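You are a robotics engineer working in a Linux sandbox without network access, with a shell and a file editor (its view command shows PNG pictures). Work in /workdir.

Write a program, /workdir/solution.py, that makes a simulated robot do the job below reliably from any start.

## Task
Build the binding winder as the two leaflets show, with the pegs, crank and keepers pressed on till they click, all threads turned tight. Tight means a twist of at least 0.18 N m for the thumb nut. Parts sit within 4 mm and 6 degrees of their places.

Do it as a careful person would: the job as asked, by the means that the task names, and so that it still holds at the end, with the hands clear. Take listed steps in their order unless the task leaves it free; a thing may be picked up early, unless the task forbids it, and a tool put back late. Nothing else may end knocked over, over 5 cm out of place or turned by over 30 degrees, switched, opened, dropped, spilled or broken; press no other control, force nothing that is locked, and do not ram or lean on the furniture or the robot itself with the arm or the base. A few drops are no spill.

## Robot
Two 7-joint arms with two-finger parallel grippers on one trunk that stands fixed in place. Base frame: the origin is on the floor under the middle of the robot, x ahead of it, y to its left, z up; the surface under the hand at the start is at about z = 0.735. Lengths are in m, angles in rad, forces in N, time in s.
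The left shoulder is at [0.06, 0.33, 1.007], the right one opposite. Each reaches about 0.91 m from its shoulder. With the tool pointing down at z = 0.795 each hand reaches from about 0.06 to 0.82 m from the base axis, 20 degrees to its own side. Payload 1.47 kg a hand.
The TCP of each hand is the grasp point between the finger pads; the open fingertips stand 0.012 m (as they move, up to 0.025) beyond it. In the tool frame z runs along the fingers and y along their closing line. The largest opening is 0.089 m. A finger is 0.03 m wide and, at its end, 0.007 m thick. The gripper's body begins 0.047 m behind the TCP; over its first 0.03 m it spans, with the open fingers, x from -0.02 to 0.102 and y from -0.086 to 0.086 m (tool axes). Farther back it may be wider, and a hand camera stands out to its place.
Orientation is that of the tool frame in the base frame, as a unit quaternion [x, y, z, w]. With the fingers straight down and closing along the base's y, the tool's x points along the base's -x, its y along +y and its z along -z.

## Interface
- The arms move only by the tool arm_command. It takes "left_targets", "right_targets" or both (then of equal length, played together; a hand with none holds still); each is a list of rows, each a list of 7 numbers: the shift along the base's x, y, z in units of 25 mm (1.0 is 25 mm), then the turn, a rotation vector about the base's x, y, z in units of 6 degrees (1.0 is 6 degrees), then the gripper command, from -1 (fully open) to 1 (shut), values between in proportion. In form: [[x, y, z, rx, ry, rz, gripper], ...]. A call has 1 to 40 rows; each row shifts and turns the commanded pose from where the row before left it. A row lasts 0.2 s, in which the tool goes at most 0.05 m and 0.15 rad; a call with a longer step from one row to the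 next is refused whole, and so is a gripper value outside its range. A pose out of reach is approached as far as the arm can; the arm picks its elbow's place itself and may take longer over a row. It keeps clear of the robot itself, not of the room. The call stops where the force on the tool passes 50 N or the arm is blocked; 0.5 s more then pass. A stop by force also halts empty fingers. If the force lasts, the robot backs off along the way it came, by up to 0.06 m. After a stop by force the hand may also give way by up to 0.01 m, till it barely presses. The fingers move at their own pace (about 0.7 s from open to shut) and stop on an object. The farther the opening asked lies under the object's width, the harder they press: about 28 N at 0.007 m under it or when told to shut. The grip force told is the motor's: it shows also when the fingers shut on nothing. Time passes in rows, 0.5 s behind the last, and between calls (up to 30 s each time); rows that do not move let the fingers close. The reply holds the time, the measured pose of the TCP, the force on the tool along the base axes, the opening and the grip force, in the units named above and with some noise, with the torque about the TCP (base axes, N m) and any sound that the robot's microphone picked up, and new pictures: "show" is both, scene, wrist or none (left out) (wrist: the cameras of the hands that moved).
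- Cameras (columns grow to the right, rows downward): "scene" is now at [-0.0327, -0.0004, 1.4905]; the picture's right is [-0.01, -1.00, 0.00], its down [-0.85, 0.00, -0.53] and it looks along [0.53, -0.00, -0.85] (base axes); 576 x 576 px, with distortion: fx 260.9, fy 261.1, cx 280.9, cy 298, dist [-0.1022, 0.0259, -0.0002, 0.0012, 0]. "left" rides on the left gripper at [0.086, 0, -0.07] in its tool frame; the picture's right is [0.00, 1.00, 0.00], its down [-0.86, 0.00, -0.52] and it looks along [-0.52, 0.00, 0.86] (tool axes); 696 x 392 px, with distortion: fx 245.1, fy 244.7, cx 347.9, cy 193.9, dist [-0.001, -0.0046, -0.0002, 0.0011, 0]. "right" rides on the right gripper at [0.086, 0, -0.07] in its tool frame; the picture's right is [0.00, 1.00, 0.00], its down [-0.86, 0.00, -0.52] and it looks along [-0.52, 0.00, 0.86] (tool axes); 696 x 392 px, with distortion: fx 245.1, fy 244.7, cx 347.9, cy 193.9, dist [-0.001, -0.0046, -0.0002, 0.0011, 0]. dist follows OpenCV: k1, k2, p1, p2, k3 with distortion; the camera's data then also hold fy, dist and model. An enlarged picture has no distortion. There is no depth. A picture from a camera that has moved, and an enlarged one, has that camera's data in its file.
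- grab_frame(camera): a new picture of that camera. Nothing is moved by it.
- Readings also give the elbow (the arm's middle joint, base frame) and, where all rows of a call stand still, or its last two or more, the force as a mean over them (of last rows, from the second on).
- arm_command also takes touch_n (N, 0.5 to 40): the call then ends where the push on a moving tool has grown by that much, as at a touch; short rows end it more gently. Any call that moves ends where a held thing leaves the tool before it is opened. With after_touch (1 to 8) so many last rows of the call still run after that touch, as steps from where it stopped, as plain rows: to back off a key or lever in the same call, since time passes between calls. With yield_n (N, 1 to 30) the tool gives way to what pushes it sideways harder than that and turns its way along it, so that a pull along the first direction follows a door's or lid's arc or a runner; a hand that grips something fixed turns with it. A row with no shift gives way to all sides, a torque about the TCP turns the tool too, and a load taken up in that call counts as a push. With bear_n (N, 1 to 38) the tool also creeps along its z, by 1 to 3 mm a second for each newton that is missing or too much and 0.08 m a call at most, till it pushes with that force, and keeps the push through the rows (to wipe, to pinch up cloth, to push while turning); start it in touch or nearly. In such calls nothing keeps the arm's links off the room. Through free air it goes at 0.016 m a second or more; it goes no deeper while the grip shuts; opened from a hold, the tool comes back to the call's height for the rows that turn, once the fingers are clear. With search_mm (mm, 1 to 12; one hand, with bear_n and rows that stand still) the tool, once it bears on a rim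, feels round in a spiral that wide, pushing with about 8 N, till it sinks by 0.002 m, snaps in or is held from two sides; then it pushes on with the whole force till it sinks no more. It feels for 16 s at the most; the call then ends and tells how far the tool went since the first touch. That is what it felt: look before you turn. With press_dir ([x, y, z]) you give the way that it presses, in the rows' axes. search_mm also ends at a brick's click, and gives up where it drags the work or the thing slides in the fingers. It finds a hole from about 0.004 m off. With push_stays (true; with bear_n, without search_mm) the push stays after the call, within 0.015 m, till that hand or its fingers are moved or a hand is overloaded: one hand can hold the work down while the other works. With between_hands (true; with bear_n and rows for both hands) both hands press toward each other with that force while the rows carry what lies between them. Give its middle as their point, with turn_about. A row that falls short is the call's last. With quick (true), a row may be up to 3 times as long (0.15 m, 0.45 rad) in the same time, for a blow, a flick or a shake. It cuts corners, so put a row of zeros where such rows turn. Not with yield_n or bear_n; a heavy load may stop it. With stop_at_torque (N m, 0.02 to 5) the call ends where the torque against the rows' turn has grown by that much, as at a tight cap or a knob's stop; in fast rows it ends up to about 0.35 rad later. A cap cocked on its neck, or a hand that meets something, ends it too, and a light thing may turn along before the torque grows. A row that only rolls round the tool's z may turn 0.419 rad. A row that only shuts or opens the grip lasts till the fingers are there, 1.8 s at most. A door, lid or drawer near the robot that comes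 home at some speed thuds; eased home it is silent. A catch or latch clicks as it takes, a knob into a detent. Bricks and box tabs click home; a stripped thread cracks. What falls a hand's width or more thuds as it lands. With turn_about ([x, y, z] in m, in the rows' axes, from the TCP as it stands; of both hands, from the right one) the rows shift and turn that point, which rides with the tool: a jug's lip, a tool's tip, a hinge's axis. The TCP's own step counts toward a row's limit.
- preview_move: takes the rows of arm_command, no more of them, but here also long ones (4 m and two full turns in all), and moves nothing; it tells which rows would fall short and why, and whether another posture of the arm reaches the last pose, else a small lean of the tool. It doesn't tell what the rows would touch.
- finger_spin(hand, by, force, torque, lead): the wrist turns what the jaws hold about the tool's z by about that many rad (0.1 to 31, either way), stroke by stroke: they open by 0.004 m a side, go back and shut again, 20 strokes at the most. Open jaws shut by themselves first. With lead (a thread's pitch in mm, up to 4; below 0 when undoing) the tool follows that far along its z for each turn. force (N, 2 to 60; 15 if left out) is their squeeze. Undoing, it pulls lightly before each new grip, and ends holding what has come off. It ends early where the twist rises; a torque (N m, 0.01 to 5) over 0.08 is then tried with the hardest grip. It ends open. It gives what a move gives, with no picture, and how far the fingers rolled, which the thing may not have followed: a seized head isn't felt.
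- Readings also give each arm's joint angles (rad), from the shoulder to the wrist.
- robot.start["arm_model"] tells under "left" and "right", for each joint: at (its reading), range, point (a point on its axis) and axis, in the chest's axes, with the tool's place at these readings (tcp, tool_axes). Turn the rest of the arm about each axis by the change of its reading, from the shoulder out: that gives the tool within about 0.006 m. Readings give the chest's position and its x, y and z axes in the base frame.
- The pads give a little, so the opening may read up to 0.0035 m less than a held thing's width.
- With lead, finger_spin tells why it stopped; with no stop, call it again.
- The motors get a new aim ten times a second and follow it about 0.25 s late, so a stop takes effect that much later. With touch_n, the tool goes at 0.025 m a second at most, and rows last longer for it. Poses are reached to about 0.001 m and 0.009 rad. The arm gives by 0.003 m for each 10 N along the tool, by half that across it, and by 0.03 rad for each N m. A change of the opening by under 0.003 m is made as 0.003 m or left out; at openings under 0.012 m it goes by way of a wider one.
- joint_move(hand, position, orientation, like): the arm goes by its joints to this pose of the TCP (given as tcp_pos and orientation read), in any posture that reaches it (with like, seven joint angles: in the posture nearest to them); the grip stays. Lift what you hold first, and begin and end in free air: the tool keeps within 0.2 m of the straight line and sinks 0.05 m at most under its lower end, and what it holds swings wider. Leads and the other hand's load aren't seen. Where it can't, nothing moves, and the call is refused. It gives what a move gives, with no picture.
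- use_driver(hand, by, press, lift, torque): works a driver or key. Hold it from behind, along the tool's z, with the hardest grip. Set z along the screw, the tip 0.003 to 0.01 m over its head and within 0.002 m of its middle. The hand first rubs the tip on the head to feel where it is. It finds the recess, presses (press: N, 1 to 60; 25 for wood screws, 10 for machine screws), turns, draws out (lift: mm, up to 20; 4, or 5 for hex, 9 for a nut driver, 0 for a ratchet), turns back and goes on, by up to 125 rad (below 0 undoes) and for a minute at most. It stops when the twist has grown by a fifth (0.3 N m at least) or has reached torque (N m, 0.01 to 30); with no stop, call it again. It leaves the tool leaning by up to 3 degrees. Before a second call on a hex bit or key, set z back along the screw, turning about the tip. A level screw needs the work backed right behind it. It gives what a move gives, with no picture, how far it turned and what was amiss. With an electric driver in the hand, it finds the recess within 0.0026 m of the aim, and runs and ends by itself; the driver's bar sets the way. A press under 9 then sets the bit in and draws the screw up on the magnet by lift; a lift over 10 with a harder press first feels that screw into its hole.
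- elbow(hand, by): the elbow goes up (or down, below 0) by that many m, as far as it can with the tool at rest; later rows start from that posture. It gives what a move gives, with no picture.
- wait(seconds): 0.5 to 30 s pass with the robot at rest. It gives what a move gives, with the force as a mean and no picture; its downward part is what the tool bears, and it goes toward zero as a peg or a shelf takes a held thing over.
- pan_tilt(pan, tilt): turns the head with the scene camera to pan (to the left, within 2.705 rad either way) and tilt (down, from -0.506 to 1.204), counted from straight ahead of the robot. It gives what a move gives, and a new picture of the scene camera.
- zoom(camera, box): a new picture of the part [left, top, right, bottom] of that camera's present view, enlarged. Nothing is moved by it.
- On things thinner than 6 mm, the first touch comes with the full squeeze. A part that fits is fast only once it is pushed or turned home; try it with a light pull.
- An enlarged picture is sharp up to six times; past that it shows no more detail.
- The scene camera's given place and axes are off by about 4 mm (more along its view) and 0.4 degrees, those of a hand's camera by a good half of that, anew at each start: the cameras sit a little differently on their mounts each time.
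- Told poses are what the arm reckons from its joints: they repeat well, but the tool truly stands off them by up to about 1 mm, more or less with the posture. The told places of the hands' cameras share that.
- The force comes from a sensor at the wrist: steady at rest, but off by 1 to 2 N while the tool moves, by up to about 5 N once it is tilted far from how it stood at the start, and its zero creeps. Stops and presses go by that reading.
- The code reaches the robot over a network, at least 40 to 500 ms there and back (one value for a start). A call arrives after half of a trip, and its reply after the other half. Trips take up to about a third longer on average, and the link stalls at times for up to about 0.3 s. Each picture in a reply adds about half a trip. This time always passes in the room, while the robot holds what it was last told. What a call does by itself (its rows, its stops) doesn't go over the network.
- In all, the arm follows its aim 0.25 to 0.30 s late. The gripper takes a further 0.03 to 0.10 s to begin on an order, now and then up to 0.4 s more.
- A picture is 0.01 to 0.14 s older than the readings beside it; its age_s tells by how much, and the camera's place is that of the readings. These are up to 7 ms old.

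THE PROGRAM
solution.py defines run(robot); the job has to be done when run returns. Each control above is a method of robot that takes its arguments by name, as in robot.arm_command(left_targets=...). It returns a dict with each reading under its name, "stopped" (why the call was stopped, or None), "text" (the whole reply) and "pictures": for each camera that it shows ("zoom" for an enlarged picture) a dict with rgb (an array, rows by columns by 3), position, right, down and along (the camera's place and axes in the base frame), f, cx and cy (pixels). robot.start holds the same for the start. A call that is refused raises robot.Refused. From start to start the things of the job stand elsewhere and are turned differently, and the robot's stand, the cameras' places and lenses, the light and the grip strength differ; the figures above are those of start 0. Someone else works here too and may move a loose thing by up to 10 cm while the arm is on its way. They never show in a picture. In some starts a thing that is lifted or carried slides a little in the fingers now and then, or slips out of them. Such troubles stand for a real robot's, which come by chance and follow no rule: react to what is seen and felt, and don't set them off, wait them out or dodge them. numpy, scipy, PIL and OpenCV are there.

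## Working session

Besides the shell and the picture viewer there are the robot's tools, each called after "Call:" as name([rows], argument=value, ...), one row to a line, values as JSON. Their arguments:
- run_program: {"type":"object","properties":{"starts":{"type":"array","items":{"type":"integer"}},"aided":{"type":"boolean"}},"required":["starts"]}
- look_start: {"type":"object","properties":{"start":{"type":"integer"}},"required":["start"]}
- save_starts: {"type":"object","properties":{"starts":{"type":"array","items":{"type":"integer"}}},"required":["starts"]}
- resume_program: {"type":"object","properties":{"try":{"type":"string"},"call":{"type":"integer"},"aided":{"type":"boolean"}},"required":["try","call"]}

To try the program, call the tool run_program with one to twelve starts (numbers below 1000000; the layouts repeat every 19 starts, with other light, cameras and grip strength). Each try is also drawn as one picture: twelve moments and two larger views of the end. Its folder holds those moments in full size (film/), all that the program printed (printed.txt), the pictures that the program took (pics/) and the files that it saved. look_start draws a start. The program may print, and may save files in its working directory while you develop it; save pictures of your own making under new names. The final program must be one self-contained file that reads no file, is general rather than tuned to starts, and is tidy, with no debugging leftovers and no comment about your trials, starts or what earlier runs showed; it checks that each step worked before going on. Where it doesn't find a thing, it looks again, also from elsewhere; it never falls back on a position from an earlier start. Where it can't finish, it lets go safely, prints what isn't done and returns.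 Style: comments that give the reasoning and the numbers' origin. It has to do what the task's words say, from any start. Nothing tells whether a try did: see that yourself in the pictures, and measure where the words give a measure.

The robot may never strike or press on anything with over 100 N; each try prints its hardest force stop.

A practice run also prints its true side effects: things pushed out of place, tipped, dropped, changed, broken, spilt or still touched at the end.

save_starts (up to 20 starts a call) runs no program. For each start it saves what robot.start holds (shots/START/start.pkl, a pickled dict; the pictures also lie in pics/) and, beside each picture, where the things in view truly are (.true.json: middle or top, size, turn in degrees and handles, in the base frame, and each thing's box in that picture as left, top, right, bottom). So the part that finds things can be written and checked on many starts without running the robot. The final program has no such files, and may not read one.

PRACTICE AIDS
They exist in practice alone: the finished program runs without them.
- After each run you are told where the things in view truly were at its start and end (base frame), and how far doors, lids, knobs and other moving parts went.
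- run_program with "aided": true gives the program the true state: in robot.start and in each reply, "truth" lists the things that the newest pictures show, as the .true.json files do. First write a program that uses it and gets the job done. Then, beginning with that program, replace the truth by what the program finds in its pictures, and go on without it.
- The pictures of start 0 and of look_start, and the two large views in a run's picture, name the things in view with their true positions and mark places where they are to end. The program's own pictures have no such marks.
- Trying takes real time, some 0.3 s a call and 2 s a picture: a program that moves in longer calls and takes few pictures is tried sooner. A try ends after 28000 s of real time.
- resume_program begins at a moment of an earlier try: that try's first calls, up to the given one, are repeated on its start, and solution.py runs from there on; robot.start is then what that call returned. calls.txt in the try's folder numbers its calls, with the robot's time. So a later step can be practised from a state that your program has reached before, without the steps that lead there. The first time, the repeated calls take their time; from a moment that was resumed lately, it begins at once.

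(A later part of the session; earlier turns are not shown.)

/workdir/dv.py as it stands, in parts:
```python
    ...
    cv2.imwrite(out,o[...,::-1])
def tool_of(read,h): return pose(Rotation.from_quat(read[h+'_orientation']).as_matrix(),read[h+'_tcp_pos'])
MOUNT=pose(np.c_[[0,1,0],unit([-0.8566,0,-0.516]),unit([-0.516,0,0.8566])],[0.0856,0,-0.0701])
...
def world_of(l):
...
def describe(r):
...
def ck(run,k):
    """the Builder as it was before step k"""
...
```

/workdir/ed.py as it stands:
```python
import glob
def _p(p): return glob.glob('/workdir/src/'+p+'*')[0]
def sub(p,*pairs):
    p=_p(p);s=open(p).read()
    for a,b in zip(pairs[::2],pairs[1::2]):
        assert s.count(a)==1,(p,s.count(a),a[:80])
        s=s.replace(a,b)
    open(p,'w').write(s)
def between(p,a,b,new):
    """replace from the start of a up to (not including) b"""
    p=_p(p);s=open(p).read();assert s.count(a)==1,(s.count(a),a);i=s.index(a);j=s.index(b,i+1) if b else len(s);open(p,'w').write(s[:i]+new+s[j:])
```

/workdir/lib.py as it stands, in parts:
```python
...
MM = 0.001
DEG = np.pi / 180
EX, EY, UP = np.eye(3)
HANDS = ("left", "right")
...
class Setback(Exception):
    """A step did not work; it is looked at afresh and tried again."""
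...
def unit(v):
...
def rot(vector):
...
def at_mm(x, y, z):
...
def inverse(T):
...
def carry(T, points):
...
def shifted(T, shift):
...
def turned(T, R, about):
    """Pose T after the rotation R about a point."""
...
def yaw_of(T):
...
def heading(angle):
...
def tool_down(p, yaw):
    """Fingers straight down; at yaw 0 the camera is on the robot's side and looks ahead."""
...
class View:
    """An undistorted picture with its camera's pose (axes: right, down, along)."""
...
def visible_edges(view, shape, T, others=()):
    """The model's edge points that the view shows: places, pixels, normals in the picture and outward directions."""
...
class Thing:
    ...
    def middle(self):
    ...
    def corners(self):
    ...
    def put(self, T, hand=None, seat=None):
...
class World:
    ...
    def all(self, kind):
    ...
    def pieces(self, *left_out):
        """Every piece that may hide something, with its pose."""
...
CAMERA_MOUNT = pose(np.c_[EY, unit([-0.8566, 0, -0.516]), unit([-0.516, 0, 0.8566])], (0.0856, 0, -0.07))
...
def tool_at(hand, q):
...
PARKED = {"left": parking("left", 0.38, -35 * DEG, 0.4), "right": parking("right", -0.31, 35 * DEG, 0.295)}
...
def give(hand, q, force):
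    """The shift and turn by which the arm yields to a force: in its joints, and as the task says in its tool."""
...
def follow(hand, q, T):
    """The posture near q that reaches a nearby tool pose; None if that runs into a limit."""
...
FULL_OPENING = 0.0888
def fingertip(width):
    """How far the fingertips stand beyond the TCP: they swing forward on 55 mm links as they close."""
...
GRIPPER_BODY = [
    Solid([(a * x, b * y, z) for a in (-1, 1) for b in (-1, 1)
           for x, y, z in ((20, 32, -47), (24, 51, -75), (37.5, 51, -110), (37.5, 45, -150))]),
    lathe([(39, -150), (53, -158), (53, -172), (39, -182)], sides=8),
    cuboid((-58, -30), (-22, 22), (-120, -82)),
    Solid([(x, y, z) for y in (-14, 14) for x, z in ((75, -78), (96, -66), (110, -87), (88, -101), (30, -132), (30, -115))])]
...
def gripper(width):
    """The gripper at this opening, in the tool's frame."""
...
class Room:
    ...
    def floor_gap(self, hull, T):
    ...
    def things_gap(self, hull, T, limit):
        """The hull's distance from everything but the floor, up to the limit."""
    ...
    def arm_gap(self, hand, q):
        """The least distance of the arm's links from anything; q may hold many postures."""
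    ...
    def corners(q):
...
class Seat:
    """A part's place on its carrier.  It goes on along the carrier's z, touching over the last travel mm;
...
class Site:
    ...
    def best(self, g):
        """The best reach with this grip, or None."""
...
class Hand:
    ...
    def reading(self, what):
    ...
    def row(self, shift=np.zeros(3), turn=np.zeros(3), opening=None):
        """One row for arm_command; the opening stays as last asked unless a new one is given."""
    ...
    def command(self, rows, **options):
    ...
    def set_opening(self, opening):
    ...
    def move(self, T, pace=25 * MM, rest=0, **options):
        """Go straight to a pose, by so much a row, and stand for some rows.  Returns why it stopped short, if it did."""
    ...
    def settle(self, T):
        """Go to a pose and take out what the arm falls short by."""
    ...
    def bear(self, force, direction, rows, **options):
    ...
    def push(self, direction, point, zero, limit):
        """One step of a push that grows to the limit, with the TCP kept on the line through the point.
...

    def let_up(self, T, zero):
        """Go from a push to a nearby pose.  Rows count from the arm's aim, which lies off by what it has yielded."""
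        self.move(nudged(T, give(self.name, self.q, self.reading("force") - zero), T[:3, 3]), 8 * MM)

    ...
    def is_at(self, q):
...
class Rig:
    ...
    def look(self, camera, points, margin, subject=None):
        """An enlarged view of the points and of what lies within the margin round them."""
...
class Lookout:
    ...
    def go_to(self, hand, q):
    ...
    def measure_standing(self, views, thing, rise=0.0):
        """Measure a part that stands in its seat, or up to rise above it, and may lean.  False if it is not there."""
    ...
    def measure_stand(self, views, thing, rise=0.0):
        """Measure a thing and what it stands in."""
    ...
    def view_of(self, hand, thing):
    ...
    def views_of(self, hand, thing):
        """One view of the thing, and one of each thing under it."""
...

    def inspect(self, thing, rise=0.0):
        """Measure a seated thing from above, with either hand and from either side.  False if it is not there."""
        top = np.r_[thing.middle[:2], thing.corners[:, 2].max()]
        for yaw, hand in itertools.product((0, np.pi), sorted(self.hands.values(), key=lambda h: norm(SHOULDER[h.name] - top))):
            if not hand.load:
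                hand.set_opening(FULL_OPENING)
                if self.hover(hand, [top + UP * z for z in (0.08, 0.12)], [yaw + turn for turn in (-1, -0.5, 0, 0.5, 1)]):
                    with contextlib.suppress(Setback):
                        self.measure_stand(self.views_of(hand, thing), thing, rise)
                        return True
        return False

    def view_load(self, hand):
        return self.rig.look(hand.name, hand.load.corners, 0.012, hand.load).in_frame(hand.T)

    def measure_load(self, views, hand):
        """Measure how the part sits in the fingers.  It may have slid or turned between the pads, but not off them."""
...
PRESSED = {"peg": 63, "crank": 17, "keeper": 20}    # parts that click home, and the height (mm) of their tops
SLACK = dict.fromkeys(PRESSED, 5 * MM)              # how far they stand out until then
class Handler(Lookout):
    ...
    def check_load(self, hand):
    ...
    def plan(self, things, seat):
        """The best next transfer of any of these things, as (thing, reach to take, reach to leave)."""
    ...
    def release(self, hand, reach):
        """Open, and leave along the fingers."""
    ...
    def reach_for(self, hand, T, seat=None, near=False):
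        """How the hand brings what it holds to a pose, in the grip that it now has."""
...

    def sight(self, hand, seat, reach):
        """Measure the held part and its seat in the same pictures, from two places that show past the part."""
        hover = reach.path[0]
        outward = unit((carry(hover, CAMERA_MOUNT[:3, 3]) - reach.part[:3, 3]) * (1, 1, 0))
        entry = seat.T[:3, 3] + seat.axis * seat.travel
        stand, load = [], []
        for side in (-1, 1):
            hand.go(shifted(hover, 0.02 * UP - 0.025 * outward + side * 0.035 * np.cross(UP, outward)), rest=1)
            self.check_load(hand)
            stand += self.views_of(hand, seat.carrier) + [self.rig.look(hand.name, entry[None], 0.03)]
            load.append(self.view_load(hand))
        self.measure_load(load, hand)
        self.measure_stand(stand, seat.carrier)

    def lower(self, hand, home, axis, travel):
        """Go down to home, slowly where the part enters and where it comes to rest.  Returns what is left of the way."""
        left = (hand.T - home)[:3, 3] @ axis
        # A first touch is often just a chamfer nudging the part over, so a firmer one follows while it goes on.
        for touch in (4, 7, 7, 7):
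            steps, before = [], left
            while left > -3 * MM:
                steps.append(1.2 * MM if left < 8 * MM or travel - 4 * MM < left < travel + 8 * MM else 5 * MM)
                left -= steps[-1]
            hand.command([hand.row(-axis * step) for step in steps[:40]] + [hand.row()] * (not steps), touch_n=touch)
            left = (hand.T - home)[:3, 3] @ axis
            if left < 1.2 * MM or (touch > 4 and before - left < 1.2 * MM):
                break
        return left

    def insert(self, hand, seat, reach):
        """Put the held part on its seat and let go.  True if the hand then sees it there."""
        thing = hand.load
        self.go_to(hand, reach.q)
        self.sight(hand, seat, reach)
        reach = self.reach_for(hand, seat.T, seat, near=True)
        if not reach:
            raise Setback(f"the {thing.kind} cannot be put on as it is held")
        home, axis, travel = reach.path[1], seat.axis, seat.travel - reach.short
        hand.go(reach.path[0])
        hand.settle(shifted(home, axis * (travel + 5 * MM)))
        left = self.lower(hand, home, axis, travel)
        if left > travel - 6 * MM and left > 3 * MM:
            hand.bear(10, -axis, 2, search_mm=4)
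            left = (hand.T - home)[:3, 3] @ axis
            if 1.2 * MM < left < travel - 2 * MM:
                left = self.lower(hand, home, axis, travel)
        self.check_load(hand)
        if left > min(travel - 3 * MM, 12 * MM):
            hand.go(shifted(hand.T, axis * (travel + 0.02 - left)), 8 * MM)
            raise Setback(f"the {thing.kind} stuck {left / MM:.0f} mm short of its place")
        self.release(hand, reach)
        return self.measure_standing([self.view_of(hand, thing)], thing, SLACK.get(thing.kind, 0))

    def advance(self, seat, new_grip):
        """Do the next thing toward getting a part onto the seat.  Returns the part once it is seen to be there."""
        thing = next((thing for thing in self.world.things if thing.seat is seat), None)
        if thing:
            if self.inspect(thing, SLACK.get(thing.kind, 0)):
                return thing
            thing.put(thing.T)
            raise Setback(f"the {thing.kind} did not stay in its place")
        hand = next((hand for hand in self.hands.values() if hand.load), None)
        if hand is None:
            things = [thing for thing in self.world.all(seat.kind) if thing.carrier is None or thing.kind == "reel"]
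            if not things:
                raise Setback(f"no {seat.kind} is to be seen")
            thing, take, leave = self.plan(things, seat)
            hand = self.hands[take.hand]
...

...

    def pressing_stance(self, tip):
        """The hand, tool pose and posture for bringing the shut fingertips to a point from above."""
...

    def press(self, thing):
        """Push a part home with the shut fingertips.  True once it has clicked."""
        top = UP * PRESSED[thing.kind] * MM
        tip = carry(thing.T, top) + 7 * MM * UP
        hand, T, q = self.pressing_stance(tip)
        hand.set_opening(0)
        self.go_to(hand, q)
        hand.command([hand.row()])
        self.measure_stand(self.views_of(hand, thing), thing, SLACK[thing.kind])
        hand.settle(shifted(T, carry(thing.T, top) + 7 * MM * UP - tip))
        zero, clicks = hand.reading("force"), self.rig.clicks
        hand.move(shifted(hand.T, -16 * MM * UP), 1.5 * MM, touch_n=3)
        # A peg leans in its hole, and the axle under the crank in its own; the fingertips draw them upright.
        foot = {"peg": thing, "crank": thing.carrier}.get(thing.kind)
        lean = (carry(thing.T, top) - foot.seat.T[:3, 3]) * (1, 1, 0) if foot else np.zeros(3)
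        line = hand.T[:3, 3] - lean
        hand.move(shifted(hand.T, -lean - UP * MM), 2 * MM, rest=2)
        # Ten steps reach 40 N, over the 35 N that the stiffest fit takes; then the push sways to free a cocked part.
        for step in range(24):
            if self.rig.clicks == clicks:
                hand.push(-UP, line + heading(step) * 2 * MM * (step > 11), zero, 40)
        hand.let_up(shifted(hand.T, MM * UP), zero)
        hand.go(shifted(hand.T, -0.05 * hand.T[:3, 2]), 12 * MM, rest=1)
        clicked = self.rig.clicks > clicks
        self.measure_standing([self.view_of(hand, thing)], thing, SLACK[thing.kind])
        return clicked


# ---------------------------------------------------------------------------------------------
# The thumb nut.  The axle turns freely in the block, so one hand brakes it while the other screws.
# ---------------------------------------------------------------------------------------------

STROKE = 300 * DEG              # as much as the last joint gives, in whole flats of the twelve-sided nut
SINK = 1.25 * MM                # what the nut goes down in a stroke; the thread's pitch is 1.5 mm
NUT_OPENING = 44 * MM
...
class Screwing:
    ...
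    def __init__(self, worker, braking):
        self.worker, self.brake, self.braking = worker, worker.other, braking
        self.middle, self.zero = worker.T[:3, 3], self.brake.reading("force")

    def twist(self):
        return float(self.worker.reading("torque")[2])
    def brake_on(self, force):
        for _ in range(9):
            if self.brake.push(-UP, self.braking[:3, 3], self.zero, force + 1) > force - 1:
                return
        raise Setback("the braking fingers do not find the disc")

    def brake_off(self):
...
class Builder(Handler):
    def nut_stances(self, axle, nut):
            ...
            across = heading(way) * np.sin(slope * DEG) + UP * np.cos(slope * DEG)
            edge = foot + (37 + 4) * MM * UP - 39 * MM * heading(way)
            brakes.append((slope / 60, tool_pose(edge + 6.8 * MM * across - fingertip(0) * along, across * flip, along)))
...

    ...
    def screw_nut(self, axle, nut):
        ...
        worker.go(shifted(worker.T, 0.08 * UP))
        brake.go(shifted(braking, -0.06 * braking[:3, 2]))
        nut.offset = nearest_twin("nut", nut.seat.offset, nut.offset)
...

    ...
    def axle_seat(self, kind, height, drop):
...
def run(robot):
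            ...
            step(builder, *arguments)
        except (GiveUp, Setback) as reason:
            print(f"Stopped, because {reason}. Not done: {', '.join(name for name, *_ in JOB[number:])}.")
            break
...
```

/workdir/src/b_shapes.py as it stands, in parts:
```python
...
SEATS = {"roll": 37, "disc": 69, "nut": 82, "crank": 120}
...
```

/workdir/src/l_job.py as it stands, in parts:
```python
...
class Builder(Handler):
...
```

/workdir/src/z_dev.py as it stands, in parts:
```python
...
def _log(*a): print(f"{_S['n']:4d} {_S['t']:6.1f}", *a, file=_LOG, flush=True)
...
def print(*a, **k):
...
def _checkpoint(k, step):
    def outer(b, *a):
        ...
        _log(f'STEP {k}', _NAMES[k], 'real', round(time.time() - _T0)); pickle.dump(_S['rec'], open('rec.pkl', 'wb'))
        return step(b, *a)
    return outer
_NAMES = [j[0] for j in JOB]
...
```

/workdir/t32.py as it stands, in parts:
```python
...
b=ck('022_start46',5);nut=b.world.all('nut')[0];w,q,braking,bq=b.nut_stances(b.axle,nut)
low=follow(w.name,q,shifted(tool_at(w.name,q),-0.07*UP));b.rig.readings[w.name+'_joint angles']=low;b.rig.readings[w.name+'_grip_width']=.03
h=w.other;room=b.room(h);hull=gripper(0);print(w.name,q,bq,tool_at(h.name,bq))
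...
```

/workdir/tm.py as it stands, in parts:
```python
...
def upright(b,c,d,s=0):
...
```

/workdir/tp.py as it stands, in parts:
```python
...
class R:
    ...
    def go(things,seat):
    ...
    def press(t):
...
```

```bash
cd /workdir; cat > e2.py <<'E'
from ed import *
# 6 inspect / stances
between('j_eyes','    def inspect(','    def view_load(','''    def stance_over(self, point, back, leans, width, stand_off):
        """The empty hand, tool pose and posture with the TCP so far back from a point, upright or at a (cost, lean)."""
        tilts = [(0, np.eye(3))] + [(cost, rot(heading(way * DEG) * lean)) for cost, lean in leans for way in range(0, 360, 45)]
        candidates = [(cost, turned(tool_down(point + UP * back, yaw * DEG), tilt, point))
                      for cost, tilt in tilts for yaw in range(0, 360, 30)]
        stances = [(stance[0] + hand.is_at(PARKED[name]), hand, *stance[1:]) for name, hand in self.hands.items() if not hand.load
                   for stance in [self.room(hand, parked=True).stance(name, candidates, width, stand_off)] if stance]
        if not stances:
            raise Setback("no hand gets over the part")
        return min(stances, key=lambda stance: stance[0])[1:]

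    def inspect(self, thing, rise=0.0):
        """Measure a seated thing from above, from up to three sides.  False if none of them shows it there."""
        top = np.r_[thing.middle[:2], thing.corners[:, 2].max()]
        for _ in range(3):
            hand, _, q = self.stance_over(top, 0.08, [(a / 20, a * DEG) for a in (15, 30, 45)], FULL_OPENING, 0)
            hand.set_opening(FULL_OPENING)
            self.go_to(hand, q)
            hand.command([hand.row()])
            with contextlib.suppress(Setback):
                self.measure_stand(self.views_of(hand, thing), thing, rise)
                return True
            self.shunned += [self.last_stance] * 2
        return False

''')
between('k_hands','    def pressing_stance(',None,'''    def press(self, thing):
        """Push a part home with the shut fingertips.  True once it has clicked."""
        def top():
            # A keeper can only sit over the middle of its upright, which is measured much better than the black keeper.
            point = carry(thing.T, UP * PRESSED[thing.kind] * MM)
            return np.r_[thing.seat.T[:2, 3], point[2]] if thing.kind == "keeper" else point

        planned = top()
        hand, T, q = self.stance_over(planned + 7 * MM * UP, fingertip(0), [(a / 8, a * DEG) for a in (10, 20)], 0, 0.05)
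        hand.set_opening(0)
        self.go_to(hand, q)
        hand.command([hand.row()])
        self.measure_stand(self.views_of(hand, thing), thing, SLACK[thing.kind])
        hand.settle(shifted(T, top() - planned))
        zero, clicks = hand.reading("force"), self.rig.clicks
        hand.move(shifted(hand.T, -16 * MM * UP), 1.5 * MM, touch_n=3)
        # A peg leans in its hole, and the axle under the crank in its own; the fingertips draw them upright.
        foot = {"peg": thing, "crank": thing.carrier}.get(thing.kind)
        lean = (top() - foot.seat.T[:3, 3]) * (1, 1, 0) if foot else np.zeros(3)
        touching = shifted(hand.T, -lean)
        hand.move(shifted(touching, -UP * MM), 2 * MM, rest=2)
        # Ten steps reach 40 N, over the 35 N that the stiffest fit takes; then the push sways to free a cocked part.
        for step in range(24):
            if self.rig.clicks == clicks and not (step and self.rig.readings["stopped"]):
                hand.push(-UP, touching[:3, 3] + heading(step) * 2 * MM * (step > 11), zero, 40)
        if self.rig.clicks == clicks:
            hand.let_up(touching, zero)
            hand.shove(-UP, 38)
        hand.let_up(shifted(hand.T, MM * UP), zero)
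        hand.go(shifted(hand.T, -0.05 * hand.T[:3, 2]), 12 * MM, rest=1)
        clicked = self.rig.clicks > clicks
        self.measure_standing([self.view_of(hand, thing)], thing, SLACK[thing.kind])
        return clicked
''')
sub('i_rig','''    def let_up(self, T, zero):''','''    def shove(self, direction, force):
        """A push under the robot's own control, which goes on where a far-out arm takes its yielding for a blockage."""
        step = give(self.name, self.q, direction * force) / 4
        against_drift = self.row(step[:3] - direction * (step[:3] @ direction), step[3:])
        self.command([against_drift] * 4 + [self.row()] * 8, bear_n=force, press_dir=direction.tolist())

    def let_up(self, T, zero):''')
# 7 brake
sub('l_job','''        for _ in range(9):
            if self.brake.push(-UP, self.braking[:3, 3], self.zero, force + 1) > force - 1:
                return
        raise''','''        for _ in range(20):
            felt = self.brake.push(-UP, self.braking[:3, 3], self.zero, force + 1)
            if (self.braking - self.brake.T)[2, 3] > 6.5 * MM:
                # The fingertips have gone down past the rim: the push on the disc makes the block creep away.
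                self.brake_off()
                if not self.spare_steps:
                    break
                self.spare_steps -= 1
                self.braking = shifted(self.braking, 4 * MM * unit(self.braking[:3, 2] * (1, 1, 0)))
                self.brake.move(self.braking, 2 * MM, rest=1, touch_n=5)
            elif felt > force - 1:
                return
        raise''','''        self.middle, self.zero = worker.T[:3, 3], self.brake.reading("force")
''','''        self.middle, self.zero = worker.T[:3, 3], self.brake.reading("force")
        self.spare_steps = 2
''',"- 39 * MM * heading(way)","- 38 * MM * heading(way)",
"brake.go(shifted(braking, -0.06 * braking[:3, 2]))","brake.go(shifted(brake.T, -0.06 * braking[:3, 2]))")
# 9, 10
between('k_hands','    def sight(','    def lower(','''    def viewpoint(self, hand, seat, reach, side):
        """A tool pose over the seat and to one side of it, from which the camera sees it past the gripper and the part."""
        hover, room, hull = reach.path[0], self.room(hand, care=0.6), hand.hull()
        outward = unit((carry(hover, CAMERA_MOUNT[:3, 3]) - reach.part[:3, 3]) * (1, 1, 0))
        entry, carrier, lens = seat.T[:3, 3] + seat.axis * seat.travel, seat.carrier, self.rig.lenses[hand.name]

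        def merit(T):
            q = follow(hand.name, hand.q, T)
            if q is None or room.arm_gap(hand.name, q) < 4 * MM or room.things_gap(hull, T, 0.01) < 8 * MM:
                return -1
            view = View(hand.name, lens["rgb"], T @ CAMERA_MOUNT, lens["f"], (lens["cx"], lens["cy"]))
            view.screens = [(solid, T) for solid in hull.solids if solid is not GRIPPER_BODY[-1]]
            shown = visible_edges(view, carrier.shape, carrier.T, self.world.pieces(carrier, hand.load))[0]
            return (1 / (((shown - entry) ** 2).sum(1) + 0.015 ** 2)).sum()

        # Short of a clear gain the camera keeps close, where it sees best.
        poses = [(1 - 4 * (out + 0.025) - 5 * (aside - 0.035), shifted(hover, 0.02 * UP + out * outward + side * aside * np.cross(UP, outward)))
                 for out in (-0.025, 0, 0.025, 0.05) for aside in (0.035, 0.055)]
        gain, T = max(((weight * merit(T), T) for weight, T in poses), key=lambda rated: rated[0])
        return T if gain > 0 else shifted(hover, side * 0.01 * np.cross(UP, outward))

    def sight(self, hand, seat, reach):
        """Measure the held part and its seat in the same pictures, from two places."""
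        entry = seat.T[:3, 3] + seat.axis * seat.travel
        stand, load = [], []
        for T in [self.viewpoint(hand, seat, reach, side) for side in (-1, 1)]:
            hand.go(T, rest=1)
            self.check_load(hand)
            stand += self.views_of(hand, seat.carrier) + [self.rig.look(hand.name, entry[None], 0.03)]
            load.append(self.view_load(hand))
        self.measure_load(load, hand)
        self.measure_stand(stand, seat.carrier)

''')
between('k_hands','    def insert(','    def advance(','''    def feel_in(self, hand, home, seat, travel):
        """Lower the part onto its seat, feeling for the way in if it stops on the rim.  Returns what is left of the way."""
        axis, entered = seat.axis, max(travel - 6 * MM, 3 * MM)
        if seat.carrier.kind.startswith("axle"):
            # The loose axle would only follow a part that rubs on it, so the part is lifted between tries.
            for miss in [np.zeros(3)] + [1.8 * MM * heading(way * DEG) for way in (0, 180, 60, 240, 120, 300)]:
                hand.settle(shifted(home, miss + axis * (travel + 5 * MM)))
                left = self.lower(hand, shifted(home, miss), axis, travel)
                if left < entered:
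                    break
                hand.go(shifted(hand.T, axis * 7 * MM), 4 * MM)
            return left
        hand.settle(shifted(home, axis * (travel + 5 * MM)))
        left = self.lower(hand, home, axis, travel)
        if left > entered:
            hand.bear(10, -axis, 2, search_mm=4)
            left = (hand.T - home)[:3, 3] @ axis
            if 1.2 * MM < left < travel - 2 * MM:
                left = self.lower(hand, home, axis, travel)
        return left

    def insert(self, hand, seat, reach):
        """Put the held part on its seat and let go.  True if the hand then sees it there."""
        thing = hand.load
        self.go_to(hand, reach.q)
        self.sight(hand, seat, reach)
        reach = self.reach_for(hand, seat.T, seat, near=True)
        if not reach:
            raise Setback(f"the {thing.kind} cannot be put on as it is held")
        home, travel = reach.path[1], seat.travel - reach.short
        hand.go(reach.path[0])
        left = self.feel_in(hand, home, seat, travel)
        self.check_load(hand)
        # A part has to be well on before it is let go, the crank most of all, as it overhangs.
        if left > np.clip(travel - (6 if thing.kind == "crank" else 3) * MM, 3 * MM, 12 * MM):
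            hand.go(shifted(hand.T, seat.axis * (travel + 0.02 - (hand.T - home)[:3, 3] @ seat.axis)), 8 * MM)
            raise Setback(f"the {thing.kind} stuck {left / MM:.0f} mm short of its place")
        self.release(hand, reach)
        return self.measure_standing([self.view_of(hand, thing)], thing, SLACK.get(thing.kind, 0))

''')
E
python3 e2.py && ./build.sh; cat tp.py; python3 t29.py 2>&1 | tail -30
```

```text
from dv import *
# offline dry run of the planner, routes included:  tp.py [-v] layouts
verbose='-v' in sys.argv
sel=[int(a) for a in sys.argv[1:] if a.isdigit()] or LAYOUTS
class R:
    class Refused(Exception): pass
for l in sel:
    R.start=pickle.load(open(f'shots/{l}/start.pkl','rb'));b=Builder(R);W=b.world=world_of(l);b.all_found=True;line=[];t00=time.time()
    for h in HANDS: b.rig.readings[h+'_joint angles']=PARKED[h]
    base,block=W.all('base')[0],W.all('block')[0]
    def routed(h,a,c,hull,*out): return '' if find_route(b.room(b.hands[h],*out),h,a,c,hull,b.rig.chance) else '!R'
    def go(things,seat):
        legs=[]
        for k in range(4):
            t0=time.time()
            try: thing,take,leave=b.plan(things,seat)
            except Setback: legs.append('FAIL');thing=things[0];break
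            h=take.hand;bare=gripper(take.width);held=thing.shape.moved(inverse(take.grip))[0];up=follow(h,take.q,take.path[2])
            r=routed(h,PARKED[h],take.q,gripper(.06))+routed(h,take.q if up is None else up,leave.q,Hull(bare.solids+held,bare.margins+[0]*len(held)),thing)
            legs.append(f"{h[0]}{take.cost+leave.cost:.1f}"+r+('' if take.care==1 else f'c{take.care}')+(f"[{time.time()-t0:.0f}s]" if time.time()-t0>15 else ""))
            if verbose: print(thing.kind,describe(take),'->',describe(leave),'seat' if leave.seat else 'stop',f'{time.time()-t0:.1f}s')
            if leave.seat: break
            thing.put(leave.part);things=[thing]
        thing.put(shifted(leave.part,-seat.axis*leave.short) if 'FAIL' not in legs and leave.seat else seat.T,seat=seat)
        line.append(thing.kind[:2]+':'+'>'.join(legs));return thing
    def loose(k): return [t for t in W.all(k) if t.carrier is None]
    def press(t):
        try: b.pressing_stance(carry(t.T,UP*PRESSED[t.kind]*MM)+7*MM*UP)
        except Setback: line.append('NOPRESS')
    go(loose('axle'),Seat('axle',block,at_mm(0,0,4),22))
    for kind,drop in(('roll',12),('disc',6)): b.merge(go(loose(kind),b.axle_seat(kind,SEATS[kind],drop)))
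    nut=go(loose('nut'),b.axle_seat('nut',THREAD_START,3))
    try: line.append('screw:'+b.nut_stances(b.axle,nut)[0].name[0])
    except Setback: line.append('NOSCREW')
    b.merge(nut);t=go(loose('crank'),b.axle_seat('crank',SEATS['crank'],6));press(t);b.merge(t)
    for x in(-22,22): press(go(loose('peg'),b.base_seat('peg',at_mm(x,-52,6),16,6)))
    for x in(-45,45): go(loose('upright'),b.base_seat('upright',at_mm(x,25,6),16,3))
    go(W.all("reel"),b.base_seat('reel',pose(np.c_[-UP,EY,EX],np.array([-60,25,82])*MM),32))
    for u in W.all('upright'): press(go(loose('keeper'),Seat('keeper',u,at_mm(0,0,83),9,2)))
    print(l,*line,f'{time.time()-t00:.0f}s',flush=True)
019_start10 block[ 0.2 0.1 -0.1] 10/2 10/2 10/0 10/0 10/1 10/1 10/1 10/2* block[ 2. -2.8 -0.2] T 0.24 0.31
019_start2/ block[-0. -0.1 -0.1] 11/1 11/1 11/0 10/2 11/0 10/2 10/0 10/2* block[-1.9 -2.9 0. ] T 0.21 0.26 0.29
019_start3/ block[ 0.7 -0.9 0.3] 11/2 10/1 11/1 10/3 11/2 11/1 10/1 10/1* block[-0.7 -1.6 0.1] T 0.18 0.26 0.28
019_start4/ block[ 0.1 -0.4 0.3] SETBACK block[ 0.9 -0.2 0. ] block[ 0.2 -0.1 -0.2] 11/1 11/0 11/0 10/2 10/3 11/2 10/1 10/3* block[ 0.2 -3.7 0.1] T 0.23 0.27 0.31
019_start5/ block[ 0.3 0.3 -0.1] 10/1 10/2 10/2 10/2 10/2 10/2 10/2 10/2* block[-0.1 -2.9 0. ] T 0.19 0.25 0.31
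019_start9/ block[-0.1 -0.7 0.3] 9/3 9/5 9/5 9/4 9/6 9/4 9/5 9/5* block[ 2.1 -3.7 0. ] T 0.26 0.37
022_start33 block[0.2 0.3 0. ] 10/1 11/3 11/1 10/3 10/1 11/1 11/2 10/3* block[2.7 2.7 0.3] T 0.09 0.03 0.17 0.32
022_start38 block[-0.3 -0.1 0.1] 10/1 11/1 11/1 11/1 10/1 11/2 11/1 10/3* block[ 3. -1.5 -0.2] T 0.18 0.1 -0.01 0.25 0.36
022_start39 block[-0.1 0.6 0.6] 10/1 11/4 10/2 11/4 10/4 10/4 10/1 6/4* -1/3* SETBACK block[ 3.2 -8.4 -0.3] block[0.3 0.6 0. ] 10/2* block[ 1.1 -1.7 0.3] T 0.33
022_start44 block[ 0.2 -0.4 0.3] 11/2 11/1 10/2 11/1 10/2 10/2 11/1 10/1* block[0.6 4.3 0.3] T 0.29 0.24 0.2 0.16 0.05 0.34
022_start45 block[-0.2 0.9 0.6] 11/0 11/2 11/2 11/3 10/2 11/1 11/2 11/2* block[ 4.2 -2.7 -0.3] T 0.07 0.01 0.29 0.36
022_start46 block[1.6 1.5 0.4] SETBACK block[-0.1 -0.5 -0.1] block[-0. 0.5 -0. ] 10/2 11/2 11/1 11/2 11/2 11/3 11/1 11/2* block[ 2.8 -4.3 -0.1] T 0.09 0.13 0.22 0.28 0.36
022_start49 block[ 0. -1.1 -0.2] 10/3 10/1 10/2 10/2 10/2 10/2 10/2 8/2* block[-3.5 -1. -0.1] T 0.3
022_start50 block[-0.7 -0.8 -0.1] 10/2 10/0 10/1 10/2 10/1 10/1 10/0 10/1* block[-1.1 -1.3 -0. ] T 0.23 0.3
022_start53 block[0.6 4. 0.5] 11/2 10/1 11/1 10/1 11/1 11/2 11/1 11/3* block[ 4.3 4.4 -0.1] T 0.22 0.31
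022_start54 block[1.3 4.1 0.6] 11/2 11/2 11/0 11/2 11/1 11/1 11/2 10/2* block[ 6.8 -7.5 -0.1] T 0.22 0.25 0.21 0.17 0.11 0.05 0.32
022_start55 block[0.7 1. 0.8] 11/1 10/1 10/2 11/1 11/1 10/2 10/1 10/0* block[-1.2 -2.6 -0. ] T 0.23 0.29 0.29 0.28 0.28 0.3
```

```bash
cd /workdir; cat > t37.py <<'E'
import glob,re,numpy as np
for f in sorted(glob.glob('runs/022_start*/log.txt')):
    L=open(f).read().split('\n');out=[]
    idx=[i for i,l in enumerate(L) if 'SCREW_NUT' in l]
    for i in idx:
        b=None;D=[]
        for l in L[i+1:]:
            if 'STEP' in l or 'PRINT' in l: break
            m=re.search(r'\. a (\w) (\d+) (\{.*?\})? ?\[(.*?)\] F \[(.*?)\]',l)
            if not m: continue
            p=np.array(m[4].split(),float);F=np.array(m[5].split(','),float)
            if m[3] and "'touch_n': 5" in m[3]: b=m[1];z0=p[2];F0=F;continue
            if b==m[1] and m[2]=='3' and F[2]-F0[2]>3: D.append((F[2]-F0[2],z0-p[2]))
        if D:
            D=np.array(D);out.append(' '.join(f"{lo}:{D[(D[:,0]>lo)&(D[:,0]<=hi),1].max():.1f}" for lo,hi in((3,9),(9,17),(17,30)) if ((D[:,0]>lo)&(D[:,0]<=hi)).any()))
    print(f[5:16],*out,sep=' | ')
E
python3 t37.py
sed -i 's/b.pressing_stance(carry(t.T,UP\*PRESSED\[t.kind\]\*MM)+7\*MM\*UP)/b.stance_over(carry(t.T,UP*PRESSED[t.kind]*MM)+7*MM*UP,fingertip(0),[(a\/8,a*DEG) for a in (10,20)],0,.05)/' tp.py
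(OMP_NUM_THREADS=1 python3 tp.py 0 1 2 4 5 6 7 > v/tp0.txt 2>&1 &) ; OMP_NUM_THREADS=1 timeout 560 python3 tp.py 8 9 10 11 12 15 16 18 > v/tp1.txt 2>&1; cat v/tp0.txt v/tp1.txt
```

```text
022_start33 | 3:5.9 9:6.6
022_start38 | 3:5.6 9:6.3
022_start39 | 3:17.5 9:17.6 | 3:6.2 9:7.7
022_start44 | 3:6.4 9:7.3
022_start45 | 3:6.1 9:7.0
022_start46 | 3:5.6 9:6.6
022_start49 | 3:7.0 9:6.9
022_start50 | 3:6.9 9:7.2
022_start51
022_start53 | 3:6.0 9:6.8
022_start54 | 3:6.9 9:6.3
022_start55 | 3:7.0 9:7.4
0 ax:r0.1 ro:r0.6 di:r0.3 nu:l1.1 screw:r cr:l2.1 pe:l0.7>l1.9 pe:r3.0c0.4>r1.9 up:l0.1 up:l0.1 re:r3.1>l0.2 ke:l0.5 ke:l0.3 67s
1 ax:r0.1 ro:r0.7 di:r0.3 nu:r0.4 screw:r cr:l2.1 pe:r3.1 pe:l3.7 up:l0.3 up:l1.7 re:r1.3>r1.4 ke:l0.6 ke:l1.2 47s
2 ax:r0.1 ro:r0.7!R[18s] di:r0.3 nu:l0.8 screw:r cr:l2.0 pe:r3.2 pe:r0.5>l2.9 up:l0.1 up:l0.1 re:l3.1>l0.1 ke:l0.2 ke:l0.4 57s
4 ax:r0.1 ro:l0.8 di:r0.3 nu:l0.6 screw:r cr:l1.8 pe:l1.9 pe:l1.9>l2.0 up:l0.1 up:l0.2 re:l1.2>l0.2 ke:l0.3 ke:l0.4 44s
5 ax:r0.2 ro:r0.8 di:r0.3 nu:l0.7 screw:r cr:l1.8 pe:l2.1 pe:l2.1 up:l0.2 up:l0.1 re:l1.4>l0.3 ke:l0.2 ke:l0.4 47s
6 ax:r0.1 ro:r0.8 di:r0.3 nu:l0.4 screw:r cr:l2.2 pe:r2.2!R pe:l3.4!R up:l0.1!R up:l0.2 re:r1.2>l0.2 ke:l0.3 ke:l1.2 59s
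7 ax:r0.2 ro:r0.7 di:r0.3 nu:r0.7 screw:r cr:l1.7 pe:r2.8 pe:r0.7>r2.1 up:l0.6 up:l1.6>r1.4 re:r2.0>l0.9 ke:l1.4[25s] ke:r0.7 62s
8 ax:r0.3 ro:r0.8 di:r0.5 nu:l1.2 screw:r cr:l1.6 pe:l1.7 pe:r3.3>l1.9 up:l0.1 up:l0.3 re:r1.2!R>l0.2 ke:l0.3 ke:l0.8 60s
9 ax:r0.1 ro:l0.7 di:l0.5 nu:l0.4 screw:r cr:l1.3 pe:l1.8 pe:l1.9 up:l0.1 up:l0.3 re:l1.2>l0.2 ke:l0.4 ke:l0.8 47s
10 ax:r0.0 ro:l0.8 di:r0.2 nu:l0.6 screw:l cr:l3.5 pe:l1.8 pe:r3.9 up:l0.0 up:l0.1 re:l1.5!R>r0.2 ke:l0.3 ke:l0.3 49s
11 ax:r0.6!R ro:r0.8!R di:r0.7!R nu:l0.7 screw:r cr:l2.0 pe:l2.0 pe:r1.3!R>l2.0 up:l0.3 up:l0.3 re:l1.3>l0.3 ke:l0.5 ke:l0.2 52s
12 ax:r0.1 ro:r0.8 di:r0.2 nu:l0.8 screw:r cr:l0.7>r1.4 pe:l2.2 pe:r1.9 up:l0.0 up:l0.1 re:r2.9>l0.2 ke:l0.4 ke:l1.3>r0.4 80s
15 ax:r0.0 ro:r0.9 di:r0.4 nu:l1.0 screw:l cr:l2.3 pe:r2.1 pe:l0.7>l2.0 up:l0.0 up:l0.1 re:l1.1>l0.1 ke:l0.3[17s] ke:l0.3 61s
16 ax:r0.6 ro:r0.8 di:r0.6 nu:l1.9 screw:r cr:l3.6 pe:r3.1 pe:r2.2>l2.2 up:l0.3 up:l0.5 re:l3.0>l0.6 ke:r0.8 ke:r4.4c0.4[17s]>l1.0 68s
18 ax:l0.5 ro:r0.8 di:r0.4 nu:l0.7 screw:r cr:l2.3 pe:r2.0 pe:r0.9>r1.9 up:l0.1 up:l0.2 re:r1.1!R>l0.2 ke:l0.2 ke:l0.2 47s
```

```bash
cd /workdir; sed -i 's/> 6.5 \* MM:/> 10.5 * MM:/' src/l_job.py; ./build.sh
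sed -i "s/def routed(h,a,c,hull,\*out): return .*/def routed(h,a,c,hull,*out): return '' if find_route(b.room(b.hands[h],*out),h,a,c,hull,b.rig.chance) else '!r' if find_route(b.room(b.hands[h],*out),h,a,c,hull,b.rig.chance,.016) else '!R'/" tp.py
cat > t38.py <<'E'
from dv import *
class R:
    class Refused(Exception): pass
l=int(sys.argv[1])
R.start=pickle.load(open(f'shots/{l}/start.pkl','rb'));b=Builder(R);W=b.world=world_of(l);b.all_found=True
for h in HANDS: b.rig.readings[h+'_joint angles']=PARKED[h]
np.set_printoptions(precision=3,suppress=True)
print(PARKED, W.board[:3,3], yaw_of(W.board)/DEG)
thing,take,leave=b.plan(W.all('axle'),Seat('axle',W.all('block')[0],at_mm(0,0,4),22))
room=b.room(b.hands['right']);hull=gripper(.06)
for q in (PARKED['right'],take.q,leave.q):
    T=tool_at('right',q);print(q,room.floor_gap(hull,T),room.things_gap(hull,T,.03),room.arm_gap('right',q))
for q in between(PARKED['right'],take.q)[::3]:
    T=tool_at('right',q);print(np.array([room.floor_gap(hull,T),room.things_gap(hull,T,.03),room.arm_gap('right',q)]))
E
python3 t38.py 11; (OMP_NUM_THREADS=1 python3 tp.py 2 6 8 > v/tp0.txt 2>&1 &) ; OMP_NUM_THREADS=1 timeout 560 python3 tp.py 10 11 18 > v/tp1.txt 2>&1; sleep 10; cat v/tp0.txt v/tp1.txt
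```

```text
{'left': array([-0.173, -0.593, -0.006,  1.953, -0.003,  1.782,  2.352]), 'right': array([-0.215, -0.618,  0.165,  1.958,  0.098,  1.794,  2.472])} [0.54  0.192 0.735] -89.0
[-0.215 -0.618  0.165  1.958  0.098  1.794  2.472] 0.3893982268286521 0.03 0.03945524365506972
[ 0.445  0.339  0.035  1.894 -0.294  0.405  0.439] 0.1415178312448301 0.03 0.05710558853936516
[ 0.294  0.308  0.116  1.914  0.54   0.563 -1.076] 0.1336517355691155 0.03 0.04667448088124329
[0.389 0.03  0.039]
[0.384 0.03  0.034]
[0.379 0.03  0.029]
[0.373 0.03  0.025]
[0.367 0.03  0.021]
[0.36  0.029 0.018]
[0.353 0.03  0.015]
[0.346 0.03  0.012]
[0.338 0.03  0.01 ]
[0.33  0.03  0.009]
[0.321 0.03  0.008]
[0.312 0.03  0.007]
[0.303 0.03  0.007]
[0.293 0.03  0.008]
[0.284 0.03  0.009]
[0.274 0.03  0.01 ]
[0.264 0.03  0.012]
[0.254 0.03  0.015]
[0.243 0.03  0.018]
[0.233 0.03  0.021]
[0.222 0.03  0.025]
[0.211 0.03  0.029]
[0.201 0.03  0.034]
[0.19  0.03  0.039]
[0.179 0.03  0.045]
[0.168 0.03  0.051]
[0.157 0.03  0.054]
[0.145 0.03  0.056]
2 ax:r0.1 ro:r0.7!r[18s] di:r0.3 nu:l0.8 screw:r cr:l2.0 pe:r3.2 pe:r0.5>l2.9 up:l0.1 up:l0.1 re:l3.1>l0.1 ke:l0.2 ke:l0.4 67s
6 ax:r0.1 ro:r0.8 di:r0.3 nu:l0.4 screw:r cr:l2.2 pe:r2.2!r pe:l3.4!r up:l0.1!r up:l0.2 re:r1.2>l0.2 ke:l0.3 ke:l1.2 70s
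10 ax:r0.0 ro:l0.8 di:r0.2 nu:l0.6 screw:l cr:l3.5 pe:l1.8 pe:r3.9 up:l0.0 up:l0.1 re:l1.5!r>r0.2 ke:l0.3 ke:l0.3 61s
11 ax:r0.6!r ro:r0.8!r di:r0.7!r nu:l0.7 screw:r cr:l2.0 pe:l2.0 pe:r1.3!r>l2.0 up:l0.3 up:l0.3 re:l1.3>l0.3 ke:l0.5 ke:l0.2 58s
18 ax:l0.5 ro:r0.8 di:r0.4 nu:l0.7 screw:r cr:l2.3 pe:r2.0 pe:r0.9>r1.9 up:l0.1 up:l0.2 re:r1.1!r>l0.2 ke:l0.2 ke:l0.2 55s
```

```bash
cd /workdir; cat > e3.py <<'E'
from ed import *
sub('l_job','''        except (GiveUp, Setback) as reason:
            print(f"Stopped, because {reason}.''','''        except Exception as reason:
            print(f"Stopped: {reason}.''')
sub('z_dev','''        return step(b, *a)
''','''        try: return step(b, *a)
        except BaseException: _log(traceback.format_exc()); raise
''')
E
python3 e3.py; ./build.sh all; cat > t39.py <<'E'
# offline check of viewpoint() and inspect stances on a checkpoint
from dv import *
b=ck('022_start33',6);b.__dict__.setdefault('shunned',[])
b.rig.robot=None
seat=b.axle_seat('crank',SEATS['crank'],6)
thing,take,leave=b.plan([t for t in b.world.all('crank')],seat)
print(describe(take),describe(leave),leave.seat)
hand=b.hands[take.hand];thing.put(take.part);hand.load=thing
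T=tool_at(hand.name,leave.q)
b.rig.readings.update({hand.name+'_joint angles':leave.q,hand.name+'_tcp_pos':T[:3,3],hand.name+'_orientation':Rotation.from_matrix(T[:3,:3]).as_quat(),hand.name+'_grip_width':take.width})
thing.carrier=hand;thing.offset=inverse(leave.grip)
t0=time.time()
for side in(-1,1): print((b.viewpoint(hand,seat,leave,side)-leave.path[0])[:3,3]*1000)
print(time.time()-t0)
hand.load=None;thing.put(take.part)
t0=time.time();h,T,q=b.stance_over(np.array([.7,0.1,.85]),.08,[(a / 20, a * DEG) for a in (15, 30, 45)], FULL_OPENING, 0);print(h.name,T[:3,2:],time.time()-t0)
E
python3 t39.py
```

```text
l w57 tilt13 az-163 c1.1 l w57 tilt87 az-86 c1.5 <lib.Seat object at 0x7f6d85fb9090>
[57.15 47.53 20.  ]
[-34.97   1.54  20.  ]
0.13181781768798828
left [[ 0.26  0.68]
 [-0.    0.1 ]
 [-0.97  0.93]] 0.8212285041809082
```

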